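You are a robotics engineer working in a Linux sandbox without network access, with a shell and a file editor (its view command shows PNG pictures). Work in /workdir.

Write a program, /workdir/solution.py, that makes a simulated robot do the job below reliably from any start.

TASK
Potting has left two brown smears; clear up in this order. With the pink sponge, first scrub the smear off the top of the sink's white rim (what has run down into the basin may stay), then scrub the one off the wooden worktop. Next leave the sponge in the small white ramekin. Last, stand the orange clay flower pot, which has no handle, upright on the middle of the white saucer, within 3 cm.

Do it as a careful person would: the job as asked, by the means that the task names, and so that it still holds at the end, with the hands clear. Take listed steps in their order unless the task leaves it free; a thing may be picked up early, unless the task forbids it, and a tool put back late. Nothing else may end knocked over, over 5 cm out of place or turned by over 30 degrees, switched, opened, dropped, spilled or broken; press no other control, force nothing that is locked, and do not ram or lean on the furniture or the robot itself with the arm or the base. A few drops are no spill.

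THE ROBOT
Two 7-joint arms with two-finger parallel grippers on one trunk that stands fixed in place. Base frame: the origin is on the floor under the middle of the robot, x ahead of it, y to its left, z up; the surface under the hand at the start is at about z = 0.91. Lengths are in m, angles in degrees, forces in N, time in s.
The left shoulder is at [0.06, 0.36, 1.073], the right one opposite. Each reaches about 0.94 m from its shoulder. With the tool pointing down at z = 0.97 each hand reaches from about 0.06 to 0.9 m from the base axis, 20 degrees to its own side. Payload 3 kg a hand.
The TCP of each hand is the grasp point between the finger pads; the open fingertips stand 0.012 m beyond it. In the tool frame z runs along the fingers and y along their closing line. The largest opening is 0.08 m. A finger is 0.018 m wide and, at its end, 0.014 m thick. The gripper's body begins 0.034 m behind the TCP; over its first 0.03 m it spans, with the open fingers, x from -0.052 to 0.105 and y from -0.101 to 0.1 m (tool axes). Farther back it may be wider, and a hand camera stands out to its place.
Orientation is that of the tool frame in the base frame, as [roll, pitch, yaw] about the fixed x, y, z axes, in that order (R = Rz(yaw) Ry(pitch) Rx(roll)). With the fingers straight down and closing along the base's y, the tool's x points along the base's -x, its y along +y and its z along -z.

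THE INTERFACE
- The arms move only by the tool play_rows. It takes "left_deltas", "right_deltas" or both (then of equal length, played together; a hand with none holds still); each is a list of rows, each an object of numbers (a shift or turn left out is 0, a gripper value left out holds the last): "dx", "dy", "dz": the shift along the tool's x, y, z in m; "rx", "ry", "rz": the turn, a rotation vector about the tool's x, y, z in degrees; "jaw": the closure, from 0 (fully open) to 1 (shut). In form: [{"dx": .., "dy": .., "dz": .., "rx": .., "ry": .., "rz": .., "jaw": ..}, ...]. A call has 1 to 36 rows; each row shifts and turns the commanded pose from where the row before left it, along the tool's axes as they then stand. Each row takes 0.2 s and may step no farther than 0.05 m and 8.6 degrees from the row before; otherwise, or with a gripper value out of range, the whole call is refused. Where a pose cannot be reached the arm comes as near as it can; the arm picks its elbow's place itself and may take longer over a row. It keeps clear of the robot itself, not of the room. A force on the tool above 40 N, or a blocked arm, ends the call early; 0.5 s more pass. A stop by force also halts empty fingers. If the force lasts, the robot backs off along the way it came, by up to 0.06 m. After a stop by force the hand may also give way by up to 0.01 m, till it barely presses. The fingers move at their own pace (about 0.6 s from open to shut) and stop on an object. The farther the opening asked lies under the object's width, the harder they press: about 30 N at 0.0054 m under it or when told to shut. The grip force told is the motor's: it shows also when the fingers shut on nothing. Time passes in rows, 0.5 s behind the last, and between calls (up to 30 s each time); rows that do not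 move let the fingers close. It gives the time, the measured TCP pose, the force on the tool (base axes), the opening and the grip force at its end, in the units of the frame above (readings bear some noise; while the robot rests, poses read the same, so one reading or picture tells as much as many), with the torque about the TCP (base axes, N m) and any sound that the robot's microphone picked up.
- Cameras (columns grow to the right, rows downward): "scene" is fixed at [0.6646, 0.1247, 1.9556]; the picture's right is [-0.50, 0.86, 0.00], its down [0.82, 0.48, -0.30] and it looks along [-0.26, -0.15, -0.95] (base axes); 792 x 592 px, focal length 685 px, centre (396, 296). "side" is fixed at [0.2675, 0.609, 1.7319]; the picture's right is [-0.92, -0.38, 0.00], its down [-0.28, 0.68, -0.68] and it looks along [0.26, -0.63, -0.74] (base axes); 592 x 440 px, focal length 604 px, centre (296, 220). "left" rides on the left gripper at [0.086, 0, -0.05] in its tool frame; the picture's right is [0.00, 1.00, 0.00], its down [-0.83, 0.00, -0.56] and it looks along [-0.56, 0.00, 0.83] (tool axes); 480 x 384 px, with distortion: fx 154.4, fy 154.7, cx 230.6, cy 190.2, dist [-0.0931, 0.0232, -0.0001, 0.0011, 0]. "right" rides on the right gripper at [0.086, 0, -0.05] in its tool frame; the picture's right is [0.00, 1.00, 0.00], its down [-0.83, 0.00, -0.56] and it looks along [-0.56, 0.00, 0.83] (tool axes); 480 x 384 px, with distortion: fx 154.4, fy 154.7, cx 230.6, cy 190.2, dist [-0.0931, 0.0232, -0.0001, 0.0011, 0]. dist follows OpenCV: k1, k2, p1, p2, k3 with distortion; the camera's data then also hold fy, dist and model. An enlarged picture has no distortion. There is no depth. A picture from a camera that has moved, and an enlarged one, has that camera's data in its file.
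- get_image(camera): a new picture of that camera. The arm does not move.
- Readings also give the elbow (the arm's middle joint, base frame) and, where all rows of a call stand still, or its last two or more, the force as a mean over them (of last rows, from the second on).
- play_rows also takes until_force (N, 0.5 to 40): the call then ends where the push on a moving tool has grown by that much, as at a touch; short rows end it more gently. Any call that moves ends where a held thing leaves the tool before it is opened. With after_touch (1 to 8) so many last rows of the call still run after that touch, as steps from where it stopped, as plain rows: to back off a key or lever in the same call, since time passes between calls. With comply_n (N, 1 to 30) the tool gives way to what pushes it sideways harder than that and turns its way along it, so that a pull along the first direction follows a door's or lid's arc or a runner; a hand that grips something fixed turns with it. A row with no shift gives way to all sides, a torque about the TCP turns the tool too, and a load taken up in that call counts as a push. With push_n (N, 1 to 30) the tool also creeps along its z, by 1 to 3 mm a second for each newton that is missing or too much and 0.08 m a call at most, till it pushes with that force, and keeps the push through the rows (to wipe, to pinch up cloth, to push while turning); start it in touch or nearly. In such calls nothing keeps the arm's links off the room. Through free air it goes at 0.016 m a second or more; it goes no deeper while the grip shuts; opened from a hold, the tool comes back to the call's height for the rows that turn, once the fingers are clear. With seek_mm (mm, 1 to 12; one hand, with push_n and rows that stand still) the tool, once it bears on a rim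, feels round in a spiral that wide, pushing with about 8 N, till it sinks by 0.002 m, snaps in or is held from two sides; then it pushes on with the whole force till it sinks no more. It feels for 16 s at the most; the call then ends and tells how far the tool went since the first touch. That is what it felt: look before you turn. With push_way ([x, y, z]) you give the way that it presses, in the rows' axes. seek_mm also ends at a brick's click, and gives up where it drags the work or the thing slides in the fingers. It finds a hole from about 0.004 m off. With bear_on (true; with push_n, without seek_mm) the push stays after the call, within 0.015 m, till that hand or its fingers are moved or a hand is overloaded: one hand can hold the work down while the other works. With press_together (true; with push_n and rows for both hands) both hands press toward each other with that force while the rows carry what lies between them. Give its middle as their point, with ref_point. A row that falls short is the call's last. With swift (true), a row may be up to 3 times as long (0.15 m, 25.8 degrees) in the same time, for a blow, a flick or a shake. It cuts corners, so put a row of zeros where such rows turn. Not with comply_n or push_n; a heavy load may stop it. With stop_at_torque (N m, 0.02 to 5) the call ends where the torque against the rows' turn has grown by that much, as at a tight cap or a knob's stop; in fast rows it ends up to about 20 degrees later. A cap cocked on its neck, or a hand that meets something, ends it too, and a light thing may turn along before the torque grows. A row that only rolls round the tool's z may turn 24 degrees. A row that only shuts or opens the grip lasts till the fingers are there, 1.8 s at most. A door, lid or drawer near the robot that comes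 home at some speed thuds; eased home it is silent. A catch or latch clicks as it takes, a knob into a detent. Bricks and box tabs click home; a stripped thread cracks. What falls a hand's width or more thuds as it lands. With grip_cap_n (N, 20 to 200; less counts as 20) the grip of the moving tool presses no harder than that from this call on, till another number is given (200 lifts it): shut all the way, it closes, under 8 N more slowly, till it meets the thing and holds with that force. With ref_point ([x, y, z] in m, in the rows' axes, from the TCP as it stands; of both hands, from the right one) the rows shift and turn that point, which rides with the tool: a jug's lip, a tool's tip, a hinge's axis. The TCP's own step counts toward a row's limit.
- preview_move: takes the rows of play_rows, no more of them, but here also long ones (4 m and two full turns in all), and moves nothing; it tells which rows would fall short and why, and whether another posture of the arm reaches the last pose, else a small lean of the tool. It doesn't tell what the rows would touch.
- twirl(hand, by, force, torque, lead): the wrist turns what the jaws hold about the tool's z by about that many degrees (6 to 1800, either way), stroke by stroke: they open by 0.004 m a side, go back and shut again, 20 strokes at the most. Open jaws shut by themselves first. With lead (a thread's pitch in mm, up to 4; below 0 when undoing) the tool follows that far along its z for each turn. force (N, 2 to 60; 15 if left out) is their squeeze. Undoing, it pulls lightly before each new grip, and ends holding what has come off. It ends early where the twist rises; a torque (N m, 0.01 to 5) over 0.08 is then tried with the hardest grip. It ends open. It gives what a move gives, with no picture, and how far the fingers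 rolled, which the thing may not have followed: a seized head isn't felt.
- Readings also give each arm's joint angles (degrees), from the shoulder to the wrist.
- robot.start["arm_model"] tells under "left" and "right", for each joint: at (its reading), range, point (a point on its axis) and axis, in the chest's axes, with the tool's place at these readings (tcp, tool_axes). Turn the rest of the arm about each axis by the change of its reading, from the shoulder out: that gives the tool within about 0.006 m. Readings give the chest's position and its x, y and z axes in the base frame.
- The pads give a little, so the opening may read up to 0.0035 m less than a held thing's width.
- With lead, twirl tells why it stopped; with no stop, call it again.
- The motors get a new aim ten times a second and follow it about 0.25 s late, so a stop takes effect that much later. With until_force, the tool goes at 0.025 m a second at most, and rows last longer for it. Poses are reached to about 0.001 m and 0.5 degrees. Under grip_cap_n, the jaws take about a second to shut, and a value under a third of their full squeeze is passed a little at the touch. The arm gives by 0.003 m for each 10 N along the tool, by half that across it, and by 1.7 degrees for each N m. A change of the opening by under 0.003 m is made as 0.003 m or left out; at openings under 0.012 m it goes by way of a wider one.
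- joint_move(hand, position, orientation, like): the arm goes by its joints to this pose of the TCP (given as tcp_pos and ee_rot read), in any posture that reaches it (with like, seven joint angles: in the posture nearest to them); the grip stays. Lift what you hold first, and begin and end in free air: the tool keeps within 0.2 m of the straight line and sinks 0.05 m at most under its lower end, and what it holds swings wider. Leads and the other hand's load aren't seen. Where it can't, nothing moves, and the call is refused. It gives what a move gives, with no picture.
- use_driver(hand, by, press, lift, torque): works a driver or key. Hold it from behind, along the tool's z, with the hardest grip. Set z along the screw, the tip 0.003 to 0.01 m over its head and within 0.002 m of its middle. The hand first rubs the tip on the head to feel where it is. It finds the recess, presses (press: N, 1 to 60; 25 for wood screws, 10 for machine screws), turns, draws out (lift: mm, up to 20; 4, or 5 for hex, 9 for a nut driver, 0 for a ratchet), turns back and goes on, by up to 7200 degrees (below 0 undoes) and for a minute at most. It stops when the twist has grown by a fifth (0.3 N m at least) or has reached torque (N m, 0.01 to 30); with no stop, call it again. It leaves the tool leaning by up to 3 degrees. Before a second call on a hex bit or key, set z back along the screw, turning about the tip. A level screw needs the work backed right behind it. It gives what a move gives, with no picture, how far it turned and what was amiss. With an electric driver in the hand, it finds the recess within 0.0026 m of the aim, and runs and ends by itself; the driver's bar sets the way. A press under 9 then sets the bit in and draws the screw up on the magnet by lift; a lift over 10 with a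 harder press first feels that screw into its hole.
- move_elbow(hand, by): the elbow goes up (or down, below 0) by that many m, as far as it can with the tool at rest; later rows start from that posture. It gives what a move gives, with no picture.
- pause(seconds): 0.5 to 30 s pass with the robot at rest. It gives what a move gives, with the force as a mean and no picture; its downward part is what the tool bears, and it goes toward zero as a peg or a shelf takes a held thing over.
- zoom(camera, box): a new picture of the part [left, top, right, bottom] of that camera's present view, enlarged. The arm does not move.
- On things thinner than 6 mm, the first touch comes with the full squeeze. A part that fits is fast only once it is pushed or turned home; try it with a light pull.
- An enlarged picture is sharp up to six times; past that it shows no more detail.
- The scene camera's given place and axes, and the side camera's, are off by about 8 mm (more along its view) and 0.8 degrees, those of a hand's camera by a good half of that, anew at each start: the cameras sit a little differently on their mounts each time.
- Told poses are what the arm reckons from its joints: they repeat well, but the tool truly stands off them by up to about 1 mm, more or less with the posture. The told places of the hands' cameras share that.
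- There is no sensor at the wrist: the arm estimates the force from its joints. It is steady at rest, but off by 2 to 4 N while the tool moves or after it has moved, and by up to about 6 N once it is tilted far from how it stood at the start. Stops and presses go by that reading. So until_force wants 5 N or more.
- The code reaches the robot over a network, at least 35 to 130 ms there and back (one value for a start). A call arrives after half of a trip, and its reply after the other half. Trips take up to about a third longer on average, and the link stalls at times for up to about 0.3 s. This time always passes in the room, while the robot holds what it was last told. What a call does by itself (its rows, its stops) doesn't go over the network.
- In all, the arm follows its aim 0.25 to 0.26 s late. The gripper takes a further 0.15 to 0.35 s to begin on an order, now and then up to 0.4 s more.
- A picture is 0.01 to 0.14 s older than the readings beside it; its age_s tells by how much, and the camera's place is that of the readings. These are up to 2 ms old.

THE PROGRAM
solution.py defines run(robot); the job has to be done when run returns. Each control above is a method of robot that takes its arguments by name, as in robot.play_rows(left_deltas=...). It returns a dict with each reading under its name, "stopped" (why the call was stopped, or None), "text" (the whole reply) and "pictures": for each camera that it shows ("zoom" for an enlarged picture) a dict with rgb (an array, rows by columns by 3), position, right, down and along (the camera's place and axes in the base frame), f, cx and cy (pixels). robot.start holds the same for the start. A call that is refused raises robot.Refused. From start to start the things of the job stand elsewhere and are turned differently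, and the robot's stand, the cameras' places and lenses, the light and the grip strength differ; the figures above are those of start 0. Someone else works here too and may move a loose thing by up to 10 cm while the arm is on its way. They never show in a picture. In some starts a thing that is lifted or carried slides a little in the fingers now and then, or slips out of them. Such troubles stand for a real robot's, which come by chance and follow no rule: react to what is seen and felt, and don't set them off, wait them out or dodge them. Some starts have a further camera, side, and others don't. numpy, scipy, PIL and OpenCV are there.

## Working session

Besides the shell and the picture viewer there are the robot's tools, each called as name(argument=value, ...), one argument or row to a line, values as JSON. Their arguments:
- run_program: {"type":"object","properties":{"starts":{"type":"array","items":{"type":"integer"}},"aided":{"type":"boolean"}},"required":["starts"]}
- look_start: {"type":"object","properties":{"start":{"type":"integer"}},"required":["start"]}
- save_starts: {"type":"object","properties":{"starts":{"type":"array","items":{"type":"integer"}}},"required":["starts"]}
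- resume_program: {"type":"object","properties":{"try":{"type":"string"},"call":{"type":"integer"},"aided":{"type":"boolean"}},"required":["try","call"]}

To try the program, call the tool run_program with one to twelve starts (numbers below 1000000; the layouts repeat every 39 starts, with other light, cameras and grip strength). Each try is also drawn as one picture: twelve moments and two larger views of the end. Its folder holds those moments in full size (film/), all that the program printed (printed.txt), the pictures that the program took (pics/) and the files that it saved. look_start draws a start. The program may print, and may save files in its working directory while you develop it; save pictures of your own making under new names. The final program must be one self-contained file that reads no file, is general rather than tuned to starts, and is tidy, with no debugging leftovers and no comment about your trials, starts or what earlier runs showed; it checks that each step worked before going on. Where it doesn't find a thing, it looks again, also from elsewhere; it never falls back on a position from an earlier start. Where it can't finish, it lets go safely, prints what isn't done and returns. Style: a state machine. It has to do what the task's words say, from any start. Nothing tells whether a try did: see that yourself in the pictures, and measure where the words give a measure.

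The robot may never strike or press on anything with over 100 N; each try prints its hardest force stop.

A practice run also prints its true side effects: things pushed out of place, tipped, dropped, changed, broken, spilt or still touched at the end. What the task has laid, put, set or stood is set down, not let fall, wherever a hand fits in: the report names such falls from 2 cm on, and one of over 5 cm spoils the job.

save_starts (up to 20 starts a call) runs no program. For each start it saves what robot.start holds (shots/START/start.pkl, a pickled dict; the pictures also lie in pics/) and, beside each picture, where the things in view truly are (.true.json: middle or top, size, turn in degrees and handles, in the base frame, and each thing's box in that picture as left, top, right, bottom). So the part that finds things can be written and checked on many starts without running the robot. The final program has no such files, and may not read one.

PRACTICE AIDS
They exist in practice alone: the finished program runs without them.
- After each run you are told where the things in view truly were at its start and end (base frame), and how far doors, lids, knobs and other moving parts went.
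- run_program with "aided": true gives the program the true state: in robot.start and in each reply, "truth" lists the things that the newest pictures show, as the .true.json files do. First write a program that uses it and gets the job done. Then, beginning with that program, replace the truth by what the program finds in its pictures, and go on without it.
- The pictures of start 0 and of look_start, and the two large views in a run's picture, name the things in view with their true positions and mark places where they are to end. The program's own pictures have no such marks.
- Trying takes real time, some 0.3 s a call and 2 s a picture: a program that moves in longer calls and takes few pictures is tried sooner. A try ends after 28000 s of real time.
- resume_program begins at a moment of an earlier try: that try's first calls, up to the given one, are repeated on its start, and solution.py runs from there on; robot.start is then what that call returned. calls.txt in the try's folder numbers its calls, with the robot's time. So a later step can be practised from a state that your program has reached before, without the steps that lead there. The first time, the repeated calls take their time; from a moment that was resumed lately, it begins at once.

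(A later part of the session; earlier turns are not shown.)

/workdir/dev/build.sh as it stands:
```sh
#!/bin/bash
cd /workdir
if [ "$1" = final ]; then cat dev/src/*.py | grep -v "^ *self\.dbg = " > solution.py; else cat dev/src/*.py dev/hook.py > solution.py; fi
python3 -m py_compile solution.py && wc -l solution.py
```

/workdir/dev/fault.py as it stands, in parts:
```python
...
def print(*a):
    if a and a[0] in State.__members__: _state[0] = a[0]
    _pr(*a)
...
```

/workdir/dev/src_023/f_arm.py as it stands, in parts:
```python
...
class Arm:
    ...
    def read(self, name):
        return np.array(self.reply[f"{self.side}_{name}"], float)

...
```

```bash
cd /workdir && sed -n 1000,1524p solution.py
```

```text
            found = view and self.room.sight(kind, [view], self.room.things[kind] if len(yaws) < 3 else None)
            if found is not None:
                self.room.things[kind] = found
                if kind is self.room.astray:
                    self.room.astray = None
                return found
        raise NotFound(kind.name)

    def locate_sponge(self):
        """Where the sponge lies now; unless it is plainly flat on the worktop, two views have to agree."""
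        views, yaws = [], []
        in_basin = self.room.place(self.room.measure(self.sponge.centre)[0], 0.1)
        for target, height in ((None, 1.04), (None, 1.08), (in_basin, 1.12), (None, 1.2), (in_basin, 1.2)):
            views.append(self.view_from_above(self.sponge.centre if target is None else target, height, yaws[-1:]))
            yaws.append(self.arm.pose[3])
            alone = fit_sponge(views[-1:], self.room.floors_near)
            if alone is None:
                views.pop()
                continue
            self.sponge = fit_sponge(views[-2:], self.room.floors_near) or alone
            if len(views) > 1 or lies_flat(self.sponge):
                return self.sponge
        raise NotFound("sponge")

    # ------------------------------------------------------------ moving

    def carried(self):
        return (POT,) if self.load and self.load.colour == "clay" else ()

    def body(self):
        hand = hand_points(self.arm.opening)
        return np.concatenate([hand, self.load.points]) if self.load else hand

    def choose(self, options, worth, body, floor, without=()):
        """The index of the best option (a row of poses) by its worth and its clearance.

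        It is a setback if none keeps clear; if only the pot hinders, that has to make way.
        """
        def merit(absent):
            clearance = self.room.clearance(options, body, floor, absent).min(axis=-1)
            return np.minimum(clearance, 0.012) + worth - 3 * overreach(options).max(axis=-1)

        merits = merit(without)
        if not np.isfinite(merits.max()):
            self.pot_in_the_way |= POT not in without and np.isfinite(merit((*without, POT)).max())
            raise Setback("there is no room for the hand")
        return np.argmax(merits)

    def move(self, waypoints, step, **options):
        """Move through the waypoints; a stop or a miss is a setback."""
        stopped = self.arm.move(waypoints, step, **options)
        if self.load and self.load.colour == "pink":
            self.sponge = self.sponge._replace(centre=self.arm.pose[:3])
        if stopped:
            raise Setback(stopped)
        if np.linalg.norm((self.arm.pose - waypoints[-1])[:3]) > 0.012:
            raise Setback("the hand did not get to its place")

    def travel(self, goal):
        """Go to the goal, or to just as far above it as keeps everything clear; the pot is watched on the way."""
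        heights = self.room.heights(self.carried())
        if self.carried() and self.pot_in_the_way:
            under_sponge = self.room.grid.distance(self.sponge.centre) < 0.04
            heights[under_sponge] = np.maximum(heights[under_sponge], WORKTOP + self.sponge.size[2])
        if self.carried():
            path = self.room.route(self.arm.pose, goal, self.body(), heights, 0.02, stay_low=True)
            hung = pot_ends(self.load.points)
            for leg in np.array_split(path, len(path) // 5 + 1):
                self.move(leg, 0.025)
                self.check_load(self.glance())
                if np.abs(pot_ends(self.load.points) - hung).max() > 0.01:
                    raise Setback("the pot has slid in the fingers")
        elif self.load:
            self.move(self.room.route(self.arm.pose, goal, self.body(), heights, 0.015, stay_low=True), 0.025)
        else:
            path = self.room.route(self.arm.pose, goal, self.body(), heights, 0.024, stay_low=False)
            self.move([*path[:-1:2], path[-1]], 0.045)

    def lower_to(self, goal):
        """Line up over the goal, then go straight down; gently, in case something is under the hand."""
        self.move([pose(goal, self.arm.pose[2], *goal[3:]), goal], 0.004, until_force=15)

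    def rise(self, by):
        self.move([raised(self.arm.pose, by)], 0.01)

    def set_down(self, surface):
        """Lower the load till it rests on the surface, and let go of it."""
        gap = self.arm.to_base(self.load.points)[:, 2].min() - surface
        if self.carried():
            resting = raised(self.arm.pose, -gap)
            self.arm.move([raised(resting, min(gap, 0.02))], 0.008)
            for _ in range(3):
                self.arm.move([raised(resting, -0.008)], 0.0015, until_force=5)
                if self.arm.pose[2] < resting[2] + 0.005:
                    break
            self.room.things[POT] = self.arm.to_base(self.load.points).mean(axis=0)[:2]
            opening = POT_OPENING
        else:
            self.arm.move([raised(self.arm.pose, -gap - 0.002)], 0.006)
            self.sponge = self.sponge._replace(centre=self.arm.to_base(self.load.points).mean(axis=0))
            opening = min(self.load_width + 0.016, FULL_OPENING)
        self.load = None
        self.arm.set_opening(opening, rows=4)
        self.rise(0.04)

    # ------------------------------------------------------------ states: getting ready

    def clear_the_way(self):
        """Move the left arm aside and lift the right one."""
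        left = Arm(self.robot, "left")
        left.move([pose(left.pose[:2] - (0.05, 0), LEFT_REST[2], *left.pose[3:]), LEFT_REST], 0.045)
        self.arm.move([pose(self.arm.pose, max(self.arm.pose[2], 1.25), *self.arm.pose[3:])], 0.045)
        return State.SURVEY

    def survey(self):
        """Look over the worktop from all round; each further try looks from other places."""
        tries = self.visits[State.SURVEY] - 1
        views = []
        for stop in SURVEY_POSES + [*(0.04 * min(tries, 1) * heading(135 * tries)), 0.01 * tries, 0, 0]:
            self.move([stop], 0.045)
            views.append(self.picture())
        self.wood = wood_tint(views)
        self.mount = calibrate([view.interpret(np.zeros(6), self.wood) for view in views])
        room = Room([view.interpret(self.mount, self.wood) for view in views])
        for kind in (SAUCER, POT, RAMEKIN):
            found = room.sight(kind, views)
            if found is None:
                raise NotFound(kind.name)
            room.things[kind] = found
        self.sponge = fit_sponge(views[-2:], room.floors_near) or fit_sponge(views, room.floors_near)
        if self.sponge is None:
            raise NotFound("sponge")
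        self.rim_smear, _ = room.rim_smear(views, room.front, room.back - Room.LEDGE, 0.15)
        self.worktop_smear = room.worktop_smear(views)
        if len(self.rim_smear) < 10 or len(self.worktop_smear) < 30:
            raise NotFound("smear")
        flat = room.grid.distance(self.sponge.centre) < 0.055
        flat[room.grid.index(self.worktop_smear)] = True
        room.carve(views, ndimage.binary_dilation(flat, iterations=4))
        scene = View(self.robot.start["pictures"]["scene"])
        self.scene_wood = wood_tint([scene])
        self.scene_mount = room.align(scene.interpret(np.zeros(6), self.scene_wood))
        self.room = room
        self.to_scrub = {Step.RIM: self.rim_smear, Step.WORKTOP: self.worktop_smear}
        return self.next_state()

    def find_again(self):
        """Find a thing that has left its place, and open its step again. If it is still there, stop watching it."""
        kind = self.room.astray
        before = self.room.things[kind]
        if distance(self.locate(kind), before) < 0.005:
            self.watched = [other for other in self.watched if other is not kind]
        else:
            self.done.discard(Step.SPONGE if kind is RAMEKIN else Step.POT)
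        return self.next_state()

    # ------------------------------------------------------------ states: the sponge

    def plan_sponge_grip(self, sponge):
        """The best grip: its pose, the width to grip, the opening to come with, and whether it is fit for work."""
        floor = sponge.centre[2] - sponge.size[2] / 2
        z = floor + max(SPONGE_GRIP_HEIGHT, sponge.size[2] - 0.008)
        widths = sponge.size[[1, 0]]
        openings = np.minimum(widths + (0.012 if lies_flat(sponge) else 0.022), FULL_OPENING)
        side, yaw, shift, lean = np.array([(side, *rest) for side in (0, 1) for rest in itertools.product(
            yaws_like(sponge.yaw + 90 * side, 180), (0, -0.15, 0.15, -0.3, 0.3), (0, 15, 30, -15))]).T
        side = side.astype(int)
        places = sponge.centre[:2] + heading(yaw) * (shift * sponge.size[side])[:, None]
        grips = np.column_stack([at_height(places, z), yaw, lean])
        hands = np.array([hand_points(opening) for opening in openings])[side, None]
        square = lies_flat(sponge) & (side == 0) & (shift == 0) & (lean == 0)
        worth = 0.01 * square - 0.01 * np.abs(shift) - 0.0001 * np.abs(lean) - 0.00003 * np.abs(yaw + 60)
        best = self.choose(grips[:, None], worth, hands, floor)
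        return grips[best], widths[side[best]], openings[side[best]], square[best]

    def take_sponge(self):
        """Grip the sponge, looking on the way down that it is still there, and see that it came up."""
        sponge = self.locate_sponge()
        if sponge.size[2] > SPONGE[2] and self.room.space()[self.room.grid.index(sponge.centre)] > 0.04:
            return State.TOPPLE_SPONGE
        grip, width, opening, for_work = self.plan_sponge_grip(sponge)
        self.arm.set_opening(opening)
        self.travel(raised(grip, 0.03))
        for stage in (raised(grip, 0.03), grip):
            self.lower_to(stage)
            seen = outline(self.look(), "pink")
            gaps = seen and outline_gaps([seen], sponge_points(*sponge[:3]))
            if seen is None or len(gaps) and np.median(np.abs(gaps)) > 3 + 2 * sponge.misfit:
                raise Setback("the sponge is no longer where it was")
        self.arm.set_opening(SPONGE_SQUEEZED if for_work else 0.75 * width, rows=2)
        lying = sponge_points(*sponge[:3])
        points = self.arm.to_tool(np.concatenate([lying, lying - (0, 0, SPONGE_HANG - SPONGE_GRIP_HEIGHT)]))
        self.rise(0.014)
        pixels = self.glance().near_side("pink")
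        if not self.arm.presses or pixels.sum() < 500:
            raise Setback("the fingers did not get the sponge")
        self.load, self.load_width, self.grip_fit_for_work = Load("pink", points, pixels), width, for_work
        return self.next_state()

    def dirt(self):
        """The smears that are still there, each as points in the floor plane."""
        places = {Step.RIM: self.room.place(self.rim_smear, RIM_WIDTH / 2), Step.WORKTOP: self.worktop_smear}
        return [points for step, points in places.items() if step not in self.done]

    def lay_sponge_down(self):
        """Lay the sponge where there is room to take it anew, squarely and by its width."""
        room, here = self.room, self.arm.pose
        space = np.minimum(room.space(self.dirt()), 0.06)
        if self.pot_in_the_way:
            space += 0.5 * np.minimum(room.grid.distance(room.things[POT]), 0.14)
        across = 0 if self.load_width < SPONGE[0] else 90
        options, spots = [], room.best_spots(space - 0.1 * room.grid.distance(here))
        for spot, yaw in itertools.product(spots, yaws_like(here[3], 15)):
            laying = pose(spot, WORKTOP + SPONGE_GRIP_HEIGHT, yaw, here[4])
            options.extend([laying, pose(spot, laying[2], again)] for again in yaws_like(yaw + across, 180))
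        options = np.array(options)
        worth = (space[room.grid.index(options[:, 0])] - 0.05 * distance(options[:, 0], here)
                 - 0.00005 * np.abs(options[:, 0, 3] - here[3]))
        self.travel(options[self.choose(options, worth, hand_points(FULL_OPENING), WORKTOP), 0])
        self.look()
        self.set_down(WORKTOP)
        return self.next_state()

    def topple_sponge(self):
        """Push the sponge over by its top where it stands on a narrow face."""
        centre, top = self.sponge.centre[:2], WORKTOP + self.sponge.size[2]
        pushes = np.array([[pose(centre + heading(yaw) * way, top, yaw) for way in (-0.03, 0.03)]
                           for yaw in yaws_like(self.sponge.yaw + 90, 180)])
        pushes = np.concatenate([pushes, pushes[:, ::-1]])
        start, end = pushes[self.choose(pushes, 0, hand_points(0.01), WORKTOP)]
        self.arm.set_opening(0.012)
        self.travel(raised(start, 0.03))
        self.lower_to(start)
        self.move([end], 0.006)
        self.rise(0.03)
        return State.TAKE_SPONGE

    def scrub(self, state, strokes, surface):
        """Press the sponge on at the first pose and scrub through the others; further tries press harder."""
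        strokes = np.array(strokes)
        strokes[:, 2] = surface + SCRUB_HEIGHT - 0.001 * min(self.visits[state] - 1, 3)
        self.travel(raised(strokes[0], 0.02))
        self.look()
        if not self.grip_fit_for_work:
            raise Setback("the sponge has slid in the fingers")
        self.lower_to(strokes[0])
        self.move(strokes[1:], 0.0125)
        self.rise(0.02)

    def judge_scrubbing(self, state, step, rest, seen):
        """Go on if the smear is seen to be gone, else note what is left of it."""
        if not len(rest) and seen > 0.9:
            self.done.add(step)
        elif self.visits[state] >= MOST_SCRUBS:
            self.doubted.add(step)
        elif len(rest):
            self.to_scrub[step] = rest
        return self.next_state()

    def scrub_rim(self):
        """Scrub to and fro along the rim; farther inward or shorter where something stands close to it."""
        room, along = self.room, self.to_scrub[Step.RIM]
        middle, half = (along.min() + along.max()) / 2, max(np.ptp(along) / 2 + 0.008, 0.025)
        lanes, worth = [], []
        for yaw, inward, short in itertools.product(yaws_like(room.yaw - 90, 180), (0, 0.005, 0.01, 0.015), (0, 0.02)):
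            lanes.append([pose(room.place(way, RIM_WIDTH / 2 + inward), RIM + SCRUB_HEIGHT, yaw)
                          for way in np.linspace(middle - half, middle + half - short, 5)])
            worth.append(-0.9 * inward - 0.5 * short - 0.00003 * abs(yaw + 90))
        lane = lanes[self.choose(np.array(lanes), np.array(worth), self.body(), RIM)]
        self.scrub(State.SCRUB_RIM, [lane[2], *[lane[0], lane[-1]] * 5, lane[1]], RIM)
        start, end = self.rim_smear.min() - 0.035, self.rim_smear.max() + 0.035
        self.travel(pose(room.place((start + end) / 2, -0.05), RIM + 0.055, room.yaw - 90))
        return self.judge_scrubbing(State.SCRUB_RIM, Step.RIM, *room.rim_smear([self.look()], start, end, 0.06))

    def scrub_worktop(self):
        """Scrub to and fro across the sponge's length, in as many lanes as the smear needs."""
        room, points = self.room, self.to_scrub[Step.WORKTOP]
        patches, worth = [], []
        for yaw, inset in itertools.product(yaws_like(room.yaw, 15), (0.012, 0.022)):
            axes = heading([yaw, yaw + 90])
            low, high = (points @ axes.T).min(axis=0), (points @ axes.T).max(axis=0)
            half = np.maximum((high - low) / 2 + (-inset, 0.004), (0, 0.02))
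            patches.append([pose(((low + high) / 2 + half * corner) @ axes, WORKTOP + SCRUB_HEIGHT, yaw)
                            for corner in itertools.product((-1, 1), (-1, 0, 1))])
            overhang = max(room.front + 0.025 - room.measure(patches[-1])[0].min(), 0)
            worth.append(-overhang - 0.4 * inset - 0.00003 * abs(yaw - self.arm.pose[3]))
        patches = np.array(patches)
        first, last = np.split(patches[self.choose(patches, np.array(worth), self.body(), WORKTOP)], 2)
        width = distance(first[1], last[1])
        lanes = np.linspace(first, last, int(width / 0.03 + 0.8) + 1) if width > 0.006 else [(first + last) / 2]
        strokes = [stop for start, middle, end in lanes for stop in (middle, *[start, end] * 4, middle)]
        self.scrub(State.SCRUB_WORKTOP, strokes, WORKTOP)
        view = self.view_from_above(self.worktop_smear.mean(axis=0), WORKTOP + 0.07)
        rest, seen = room.worktop_rest([view], self.worktop_smear)
        if len(rest) or seen < 0.99:
            other = self.view_from_above(self.worktop_smear.mean(axis=0), WORKTOP + 0.09, [self.arm.pose[3]])
            rest, seen = room.worktop_rest([view, other], self.worktop_smear)
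        return self.judge_scrubbing(State.SCRUB_WORKTOP, Step.WORKTOP, rest, seen)

    def leave_sponge(self):
        """Lower the sponge into the ramekin's mouth and open there: inside, the fingers have no room to open.

        The sponge is longer than the ramekin is wide. Set a little forward, it stays up at its far end.
        """
        centre = self.room.things[RAMEKIN]
        options = np.array([[pose(centre + way * heading(yaw), PRESSED_IN, yaw, lean) for way in (0, PRESS_OFFSET)]
                            for yaw in yaws_like(self.room.yaw, 15) for lean in (0, 8, 16)])
        worth = -0.001 * options[:, 0, 4] - 0.00003 * np.abs(options[:, 0, 3] + 75)
        yaw, lean = options[self.choose(options, worth, hand_points(0.06), WORKTOP, [RAMEKIN]), 0, 3:]
        release = LIP + FINGERTIP + 0.002
        ahead = 0.003 * heading(yaw)
        self.travel(pose(centre + ahead, release + 0.03, yaw, lean))
        for z in (release + 0.018, release):
            spot = self.locate(RAMEKIN, self.look()) + ahead
            if not self.grip_fit_for_work or distance(spot, self.arm.pose) > 0.008:
                return self.next_state()
            self.lower_to(pose(spot, z, yaw, lean))
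        found = self.room.sight(RAMEKIN, [self.glance()], self.room.things[RAMEKIN])
        if found is not None and distance(found, self.arm.pose) > 0.02:
            self.room.things[RAMEKIN] = found
            raise Setback("the ramekin has moved")
        self.load, self.high_end = None, yaw
        self.arm.set_opening(0.06, rows=5)
        self.move([raised(self.arm.pose, 0.031)], 0.005)
        return State.PRESS_SPONGE_IN

    def press_sponge_in(self):
        """Press the sponge's high end down into the ramekin with the shut fingertips."""
        self.arm.set_opening(0.0)
        aside = PRESS_OFFSET * heading(self.high_end)
        options = np.array([[pose(self.room.things[RAMEKIN] + aside, PRESSED_IN, yaw, lean)]
                            for yaw in yaws_like(self.high_end, 180) for lean in (0, 8, 16, -8)])
        worth = -0.001 * np.abs(options[:, 0, 4]) - 0.0001 * np.abs(options[:, 0, 3] - self.arm.pose[3])
        press = options[self.choose(options, worth, self.body(), WORKTOP, [RAMEKIN]), 0]
        self.travel(raised(press, 0.05))
        press[:2] = self.locate(RAMEKIN, self.look()) + aside
        if distance(press, self.arm.pose) < 0.008:
            self.lower_to(raised(press, 0.03))
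            self.move([press], 0.003)
            self.move([raised(press, 0.05)], 0.008)
        return State.CHECK_SPONGE

    def check_sponge(self):
        """See from above that the sponge lies in the ramekin, and whether an end of it stands out."""
        view = self.view_from_above(self.room.things[RAMEKIN], LIP + 0.07)
        centre = self.locate(RAMEKIN, view)
        seen = outline(view, "pink")
        if seen is None or distance(view.on_plane(seen.slopes, LIP).mean(axis=0), centre) > 0.02:
            self.high_end = None
            return State.TAKE_SPONGE
        edge = view.on_plane(seen.slopes, LIP) - centre
        farthest = edge[np.argmax(np.linalg.norm(edge, axis=1))]
        if np.linalg.norm(farthest) > RAMEKIN.radius - 0.005 and self.visits[State.PRESS_SPONGE_IN] < 3:
            self.high_end += 180 * (farthest @ heading(self.high_end) < 0)
            return State.PRESS_SPONGE_IN
        self.done.add(Step.SPONGE)
        return self.next_state()

    # ------------------------------------------------------------ states: the pot

    def ease(self, poses):
        """What poses at the pot are worth by their clearance and their reach."""
        clearance = self.room.clearance(poses, hand_points(POT_OPENING), WORKTOP, without=[POT])
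        strain = 3 * overreach(poses) + 0.2 * overreach(poses, spare=0.04) + 0.00002 * np.abs(poses[:, 3] - 20)
        return clearance - strain

    def standing_pot(self, centre):
        return Pot(at_height(centre, self.room.base(POT, centre)), np.zeros(2), 0.0)

    def pot_grips(self, pot, side, lean):
        """Poses that pinch the pot's wall on one side, leaning against its axis by `lean`, and what each is worth."""
        yaws = yaws_like(0, 10)
        on_wall = at_height(side * POT_WALL * heading(yaws + 90), POT.height - POT_GRIP_DEPTH)
        askew, forward = (np.degrees(heading(yaws + turn) @ pot.tilt) for turn in (0, 90))
        grips = np.column_stack([pot.foot + Rotation.from_rotvec([*pot.tilt, 0]).apply(on_wall), yaws, lean - forward])
        return grips, self.ease(grips) - 0.001 * np.abs(askew)

    def place_for_pot(self):
        """Where the pot is to go: on the saucer, or aside, away from the work that is still to do."""
        room = self.room
        if not self.pot_in_the_way:
            return room.things[SAUCER]
        work = [room.things[RAMEKIN], self.sponge.centre, *(points.mean(axis=0) for points in self.dirt())]
        apart = np.min([room.grid.distance(point) for point in work], axis=0)
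        space = room.space([*self.dirt(), sponge_points(*self.sponge[:3])], without=[POT])
        worth = 4 * np.minimum(space, POT.radius + 0.02) + np.minimum(apart, 0.15)
        return room.best_spots(worth - 0.1 * room.grid.distance(room.things[POT]), 1)[0]

    def find_pot(self):
        """See from close by where the pot stands now."""
        self.arm.set_opening(POT_OPENING)
        self.pot = self.standing_pot(self.locate(POT))
        placed = distance(self.pot.foot, self.room.things[SAUCER]) < POT_OFF_MIDDLE and not self.pot_in_the_way
        return State.CHECK_POT if placed else State.TAKE_POT

    def take_pot(self):
        """Pinch the pot's wall so that it can be stood at its place; anew if it is seen to lean on something."""
        pot, placed, plans = self.pot, self.standing_pot(self.place_for_pot()), []
        for side, lean in itertools.product((1, -1), POT_LEANS):
            grips, worth = self.pot_grips(pot, side, lean)
            there, worth_there = self.pot_grips(placed, side, lean)
            worth -= 0.00003 * np.abs(grips[:, 3] - there[np.argmax(worth_there), 3])
            plans.append((worth.max() + worth_there.max() + 0.002 * side - 0.0001 * lean, grips[np.argmax(worth)]))
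        worth, grip = max(plans, key=lambda plan: plan[0])
        if not np.isfinite(worth):
            raise Setback("there is no room to take the pot")
        self.travel(raised(grip, 0.055))
        for over in (0.055, 0.032, 0):
            self.lower_to(raised(grip, over))
            seen = fit_pot(self.look(), pot.foot, pot.tilt)
            if seen and seen.misfit < 2.5 and lip_shift(seen, pot) < 0.012:
                continue
            if over and seen and seen.misfit < 1.5 and np.degrees(np.linalg.norm(seen.tilt)) > 8:
                self.pot = seen
                return State.TAKE_POT
            raise Setback("the pot is no longer where it was")
        self.done.discard(Step.POT)
        self.arm.set_opening(0.0, rows=3)
        self.load = Load("clay", self.arm.to_tool(pot_points(pot.foot, pot.tilt)), None)
        self.rise(0.014)
        if not 0.001 < self.arm.opening < THIN:
            self.load = None
            raise Setback("the fingers did not get the pot's wall")
        self.note_hang(self.glance())
        return self.next_state()

    def hanging_pot(self):
        """The held pot as it was last seen to hang."""
        foot, lip = pot_ends(self.arm.to_base(self.load.points))
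        return Pot(foot, np.cross((0, 0, 1), lip - foot)[:2] / POT.height, 0.0)

    def note_hang(self, view):
        """Take note of how the pot hangs in the fingers."""
        pot = self.hanging_pot()
        pot = fit_pot(view, pot.foot, pot.tilt) or pot
        self.load = Load("clay", self.arm.to_tool(pot_points(pot.foot, pot.tilt)), view.near_side("clay"))

    def carry_pot_to(self, place):
        """Bring the pot over the place, at a yaw and lean that suit the arm and hold the pot upright."""
        here = self.arm.pose
        foot, lip = pot_ends(self.load.points)
        options = np.array([pose(place, self.room.base(POT, place), yaw, lean)
                            for yaw in yaws_like(here[3], 10) for lean in here[4] + np.arange(-48, 49, 4)])
        axes = tool_axes(options)
        options[:, :3] -= axes @ foot
        tilts = np.degrees(np.arccos(np.minimum(axes[:, 2] @ (lip - foot) / POT.height, 1)))
        turns = np.abs(options - here)[:, 3:].sum(axis=1)
        worth = self.ease(options) - 0.001 * np.maximum(tilts - 5, 0) - 0.00003 * turns
        if not np.isfinite(worth.max()):
            raise Setback("there is no room to stand the pot")
        self.travel(options[np.argmax(worth)])

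    def set_pot_aside(self):
        """Stand the pot where it no longer hinders the work with the sponge."""
        self.carry_pot_to(self.place_for_pot())
        self.look()
        self.set_down(WORKTOP)
        self.pot_in_the_way = False
        self.locate(POT)
        return self.next_state()

    def stand_pot(self):
        """Lower the pot's foot onto the saucer's middle in stages, looking at both before each."""
        saucer = self.room.things[SAUCER]
        self.carry_pot_to(saucer)
        for gap in (0.012, 0.008):
            centre, foot = self.locate(SAUCER, self.look()), self.hanging_pot().foot
            if distance(centre, saucer) > 0.012 or distance(centre, foot) > 0.03:
                return State.STAND_POT
            lowest = self.arm.to_base(self.load.points)[:, 2].min()
            self.lower_to(self.arm.pose + [*(centre - foot[:2]), WORKTOP + FLOOR_THICKNESS + gap - lowest, 0, 0])
        if distance(self.locate(SAUCER, self.look()), self.hanging_pot().foot) > 0.008:
            return State.STAND_POT
        self.set_down(WORKTOP + FLOOR_THICKNESS)
        return State.CHECK_POT

    def check_pot(self):
        """See from above that the pot's lip stands over the saucer's middle."""
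        view = self.view_from_above(self.room.things[SAUCER], WORKTOP + 0.2)
        off = distance(self.locate(SAUCER, view), self.locate(POT, view))
        print(f"  the pot stands {1000 * off:.0f} mm off the saucer's middle")
        if off < POT_OFF_MIDDLE:
            self.done.add(Step.POT)
        return self.next_state()

    # ------------------------------------------------------------ states: trouble and the end

    def recover(self):
        """Take stock after a setback: what is still in the hand, and what is still to do."""
        if self.room:
            self.arm.move([raised(self.arm.pose, 0.01 if self.load else 0.035)], 0.01)
        if self.load:
            self.look()
        return self.next_state()

    def withdraw(self):
        """Take the hand clear, and see from there that the things are still where they were left."""
        self.travel(RIGHT_REST)
        self.watch(self.look())
        return State.FINISH

    def give_up(self):
        """Put down whatever is held and take the hand clear."""
        try:
            if self.load:
                space = np.minimum(self.room.space(without=self.carried()), 0.1)
                spot, = self.room.best_spots(space - 0.1 * self.room.grid.distance(self.arm.pose), 1)
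                self.travel(pose(spot, WORKTOP, *self.arm.pose[3:]))
                self.set_down(WORKTOP)
            if self.room:
                self.travel(RIGHT_REST)
        except self.troubles as trouble:
            print(f"  setback: {trouble}")
            if self.load:
                self.set_down(float(self.room.floors_near(self.arm.pose).max()))
            self.arm.move([pose(self.arm.pose, RIGHT_REST[2], *self.arm.pose[3:])], 0.02)


def lies_flat(sponge):
    """Whether the sponge lies on the worktop on its broad face."""
    return abs(sponge.centre[2] - WORKTOP - SPONGE[2] / 2) < 0.002 and sponge.misfit < 1.8


def run(robot):
    Job(robot).run()
```

```bash
cd /workdir && python3 - <<'E'
import re,glob
for f in ('dev/src/e_room.py','dev/src/f_arm.py'):
    s=open(f).read()
    print(repr(s[:90]))
    if not s.startswith('\n\n'):
        s='\n\n'+s.lstrip('\n')
        open(f,'w').write(s)
E
dev/build.sh final; python3 - <<'E'
L=open('/workdir/solution.py').read().split('\n')
for i,l in enumerate(L):
    if l.startswith('# ------') or l.startswith('class ') or l.startswith('def '):
        n=0
        while L[i-1-n]=='' : n+=1
        if n!=2 and not L[i-1-n].startswith('#'): print(i+1,n,l)
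print(max(map(len,L)))
E
md5sum solution.py; cp solution.py dev/final_025.py
```

```text
'\n# ---------------------------------------------------------------- the room\n\ndef layers(v'
'\n# ---------------------------------------------------------------- the arm\n\nclass Arm:\n  '
1526 solution.py
120
34793d5a7faf4c32eaa210ba78bd5bb9  solution.py
```

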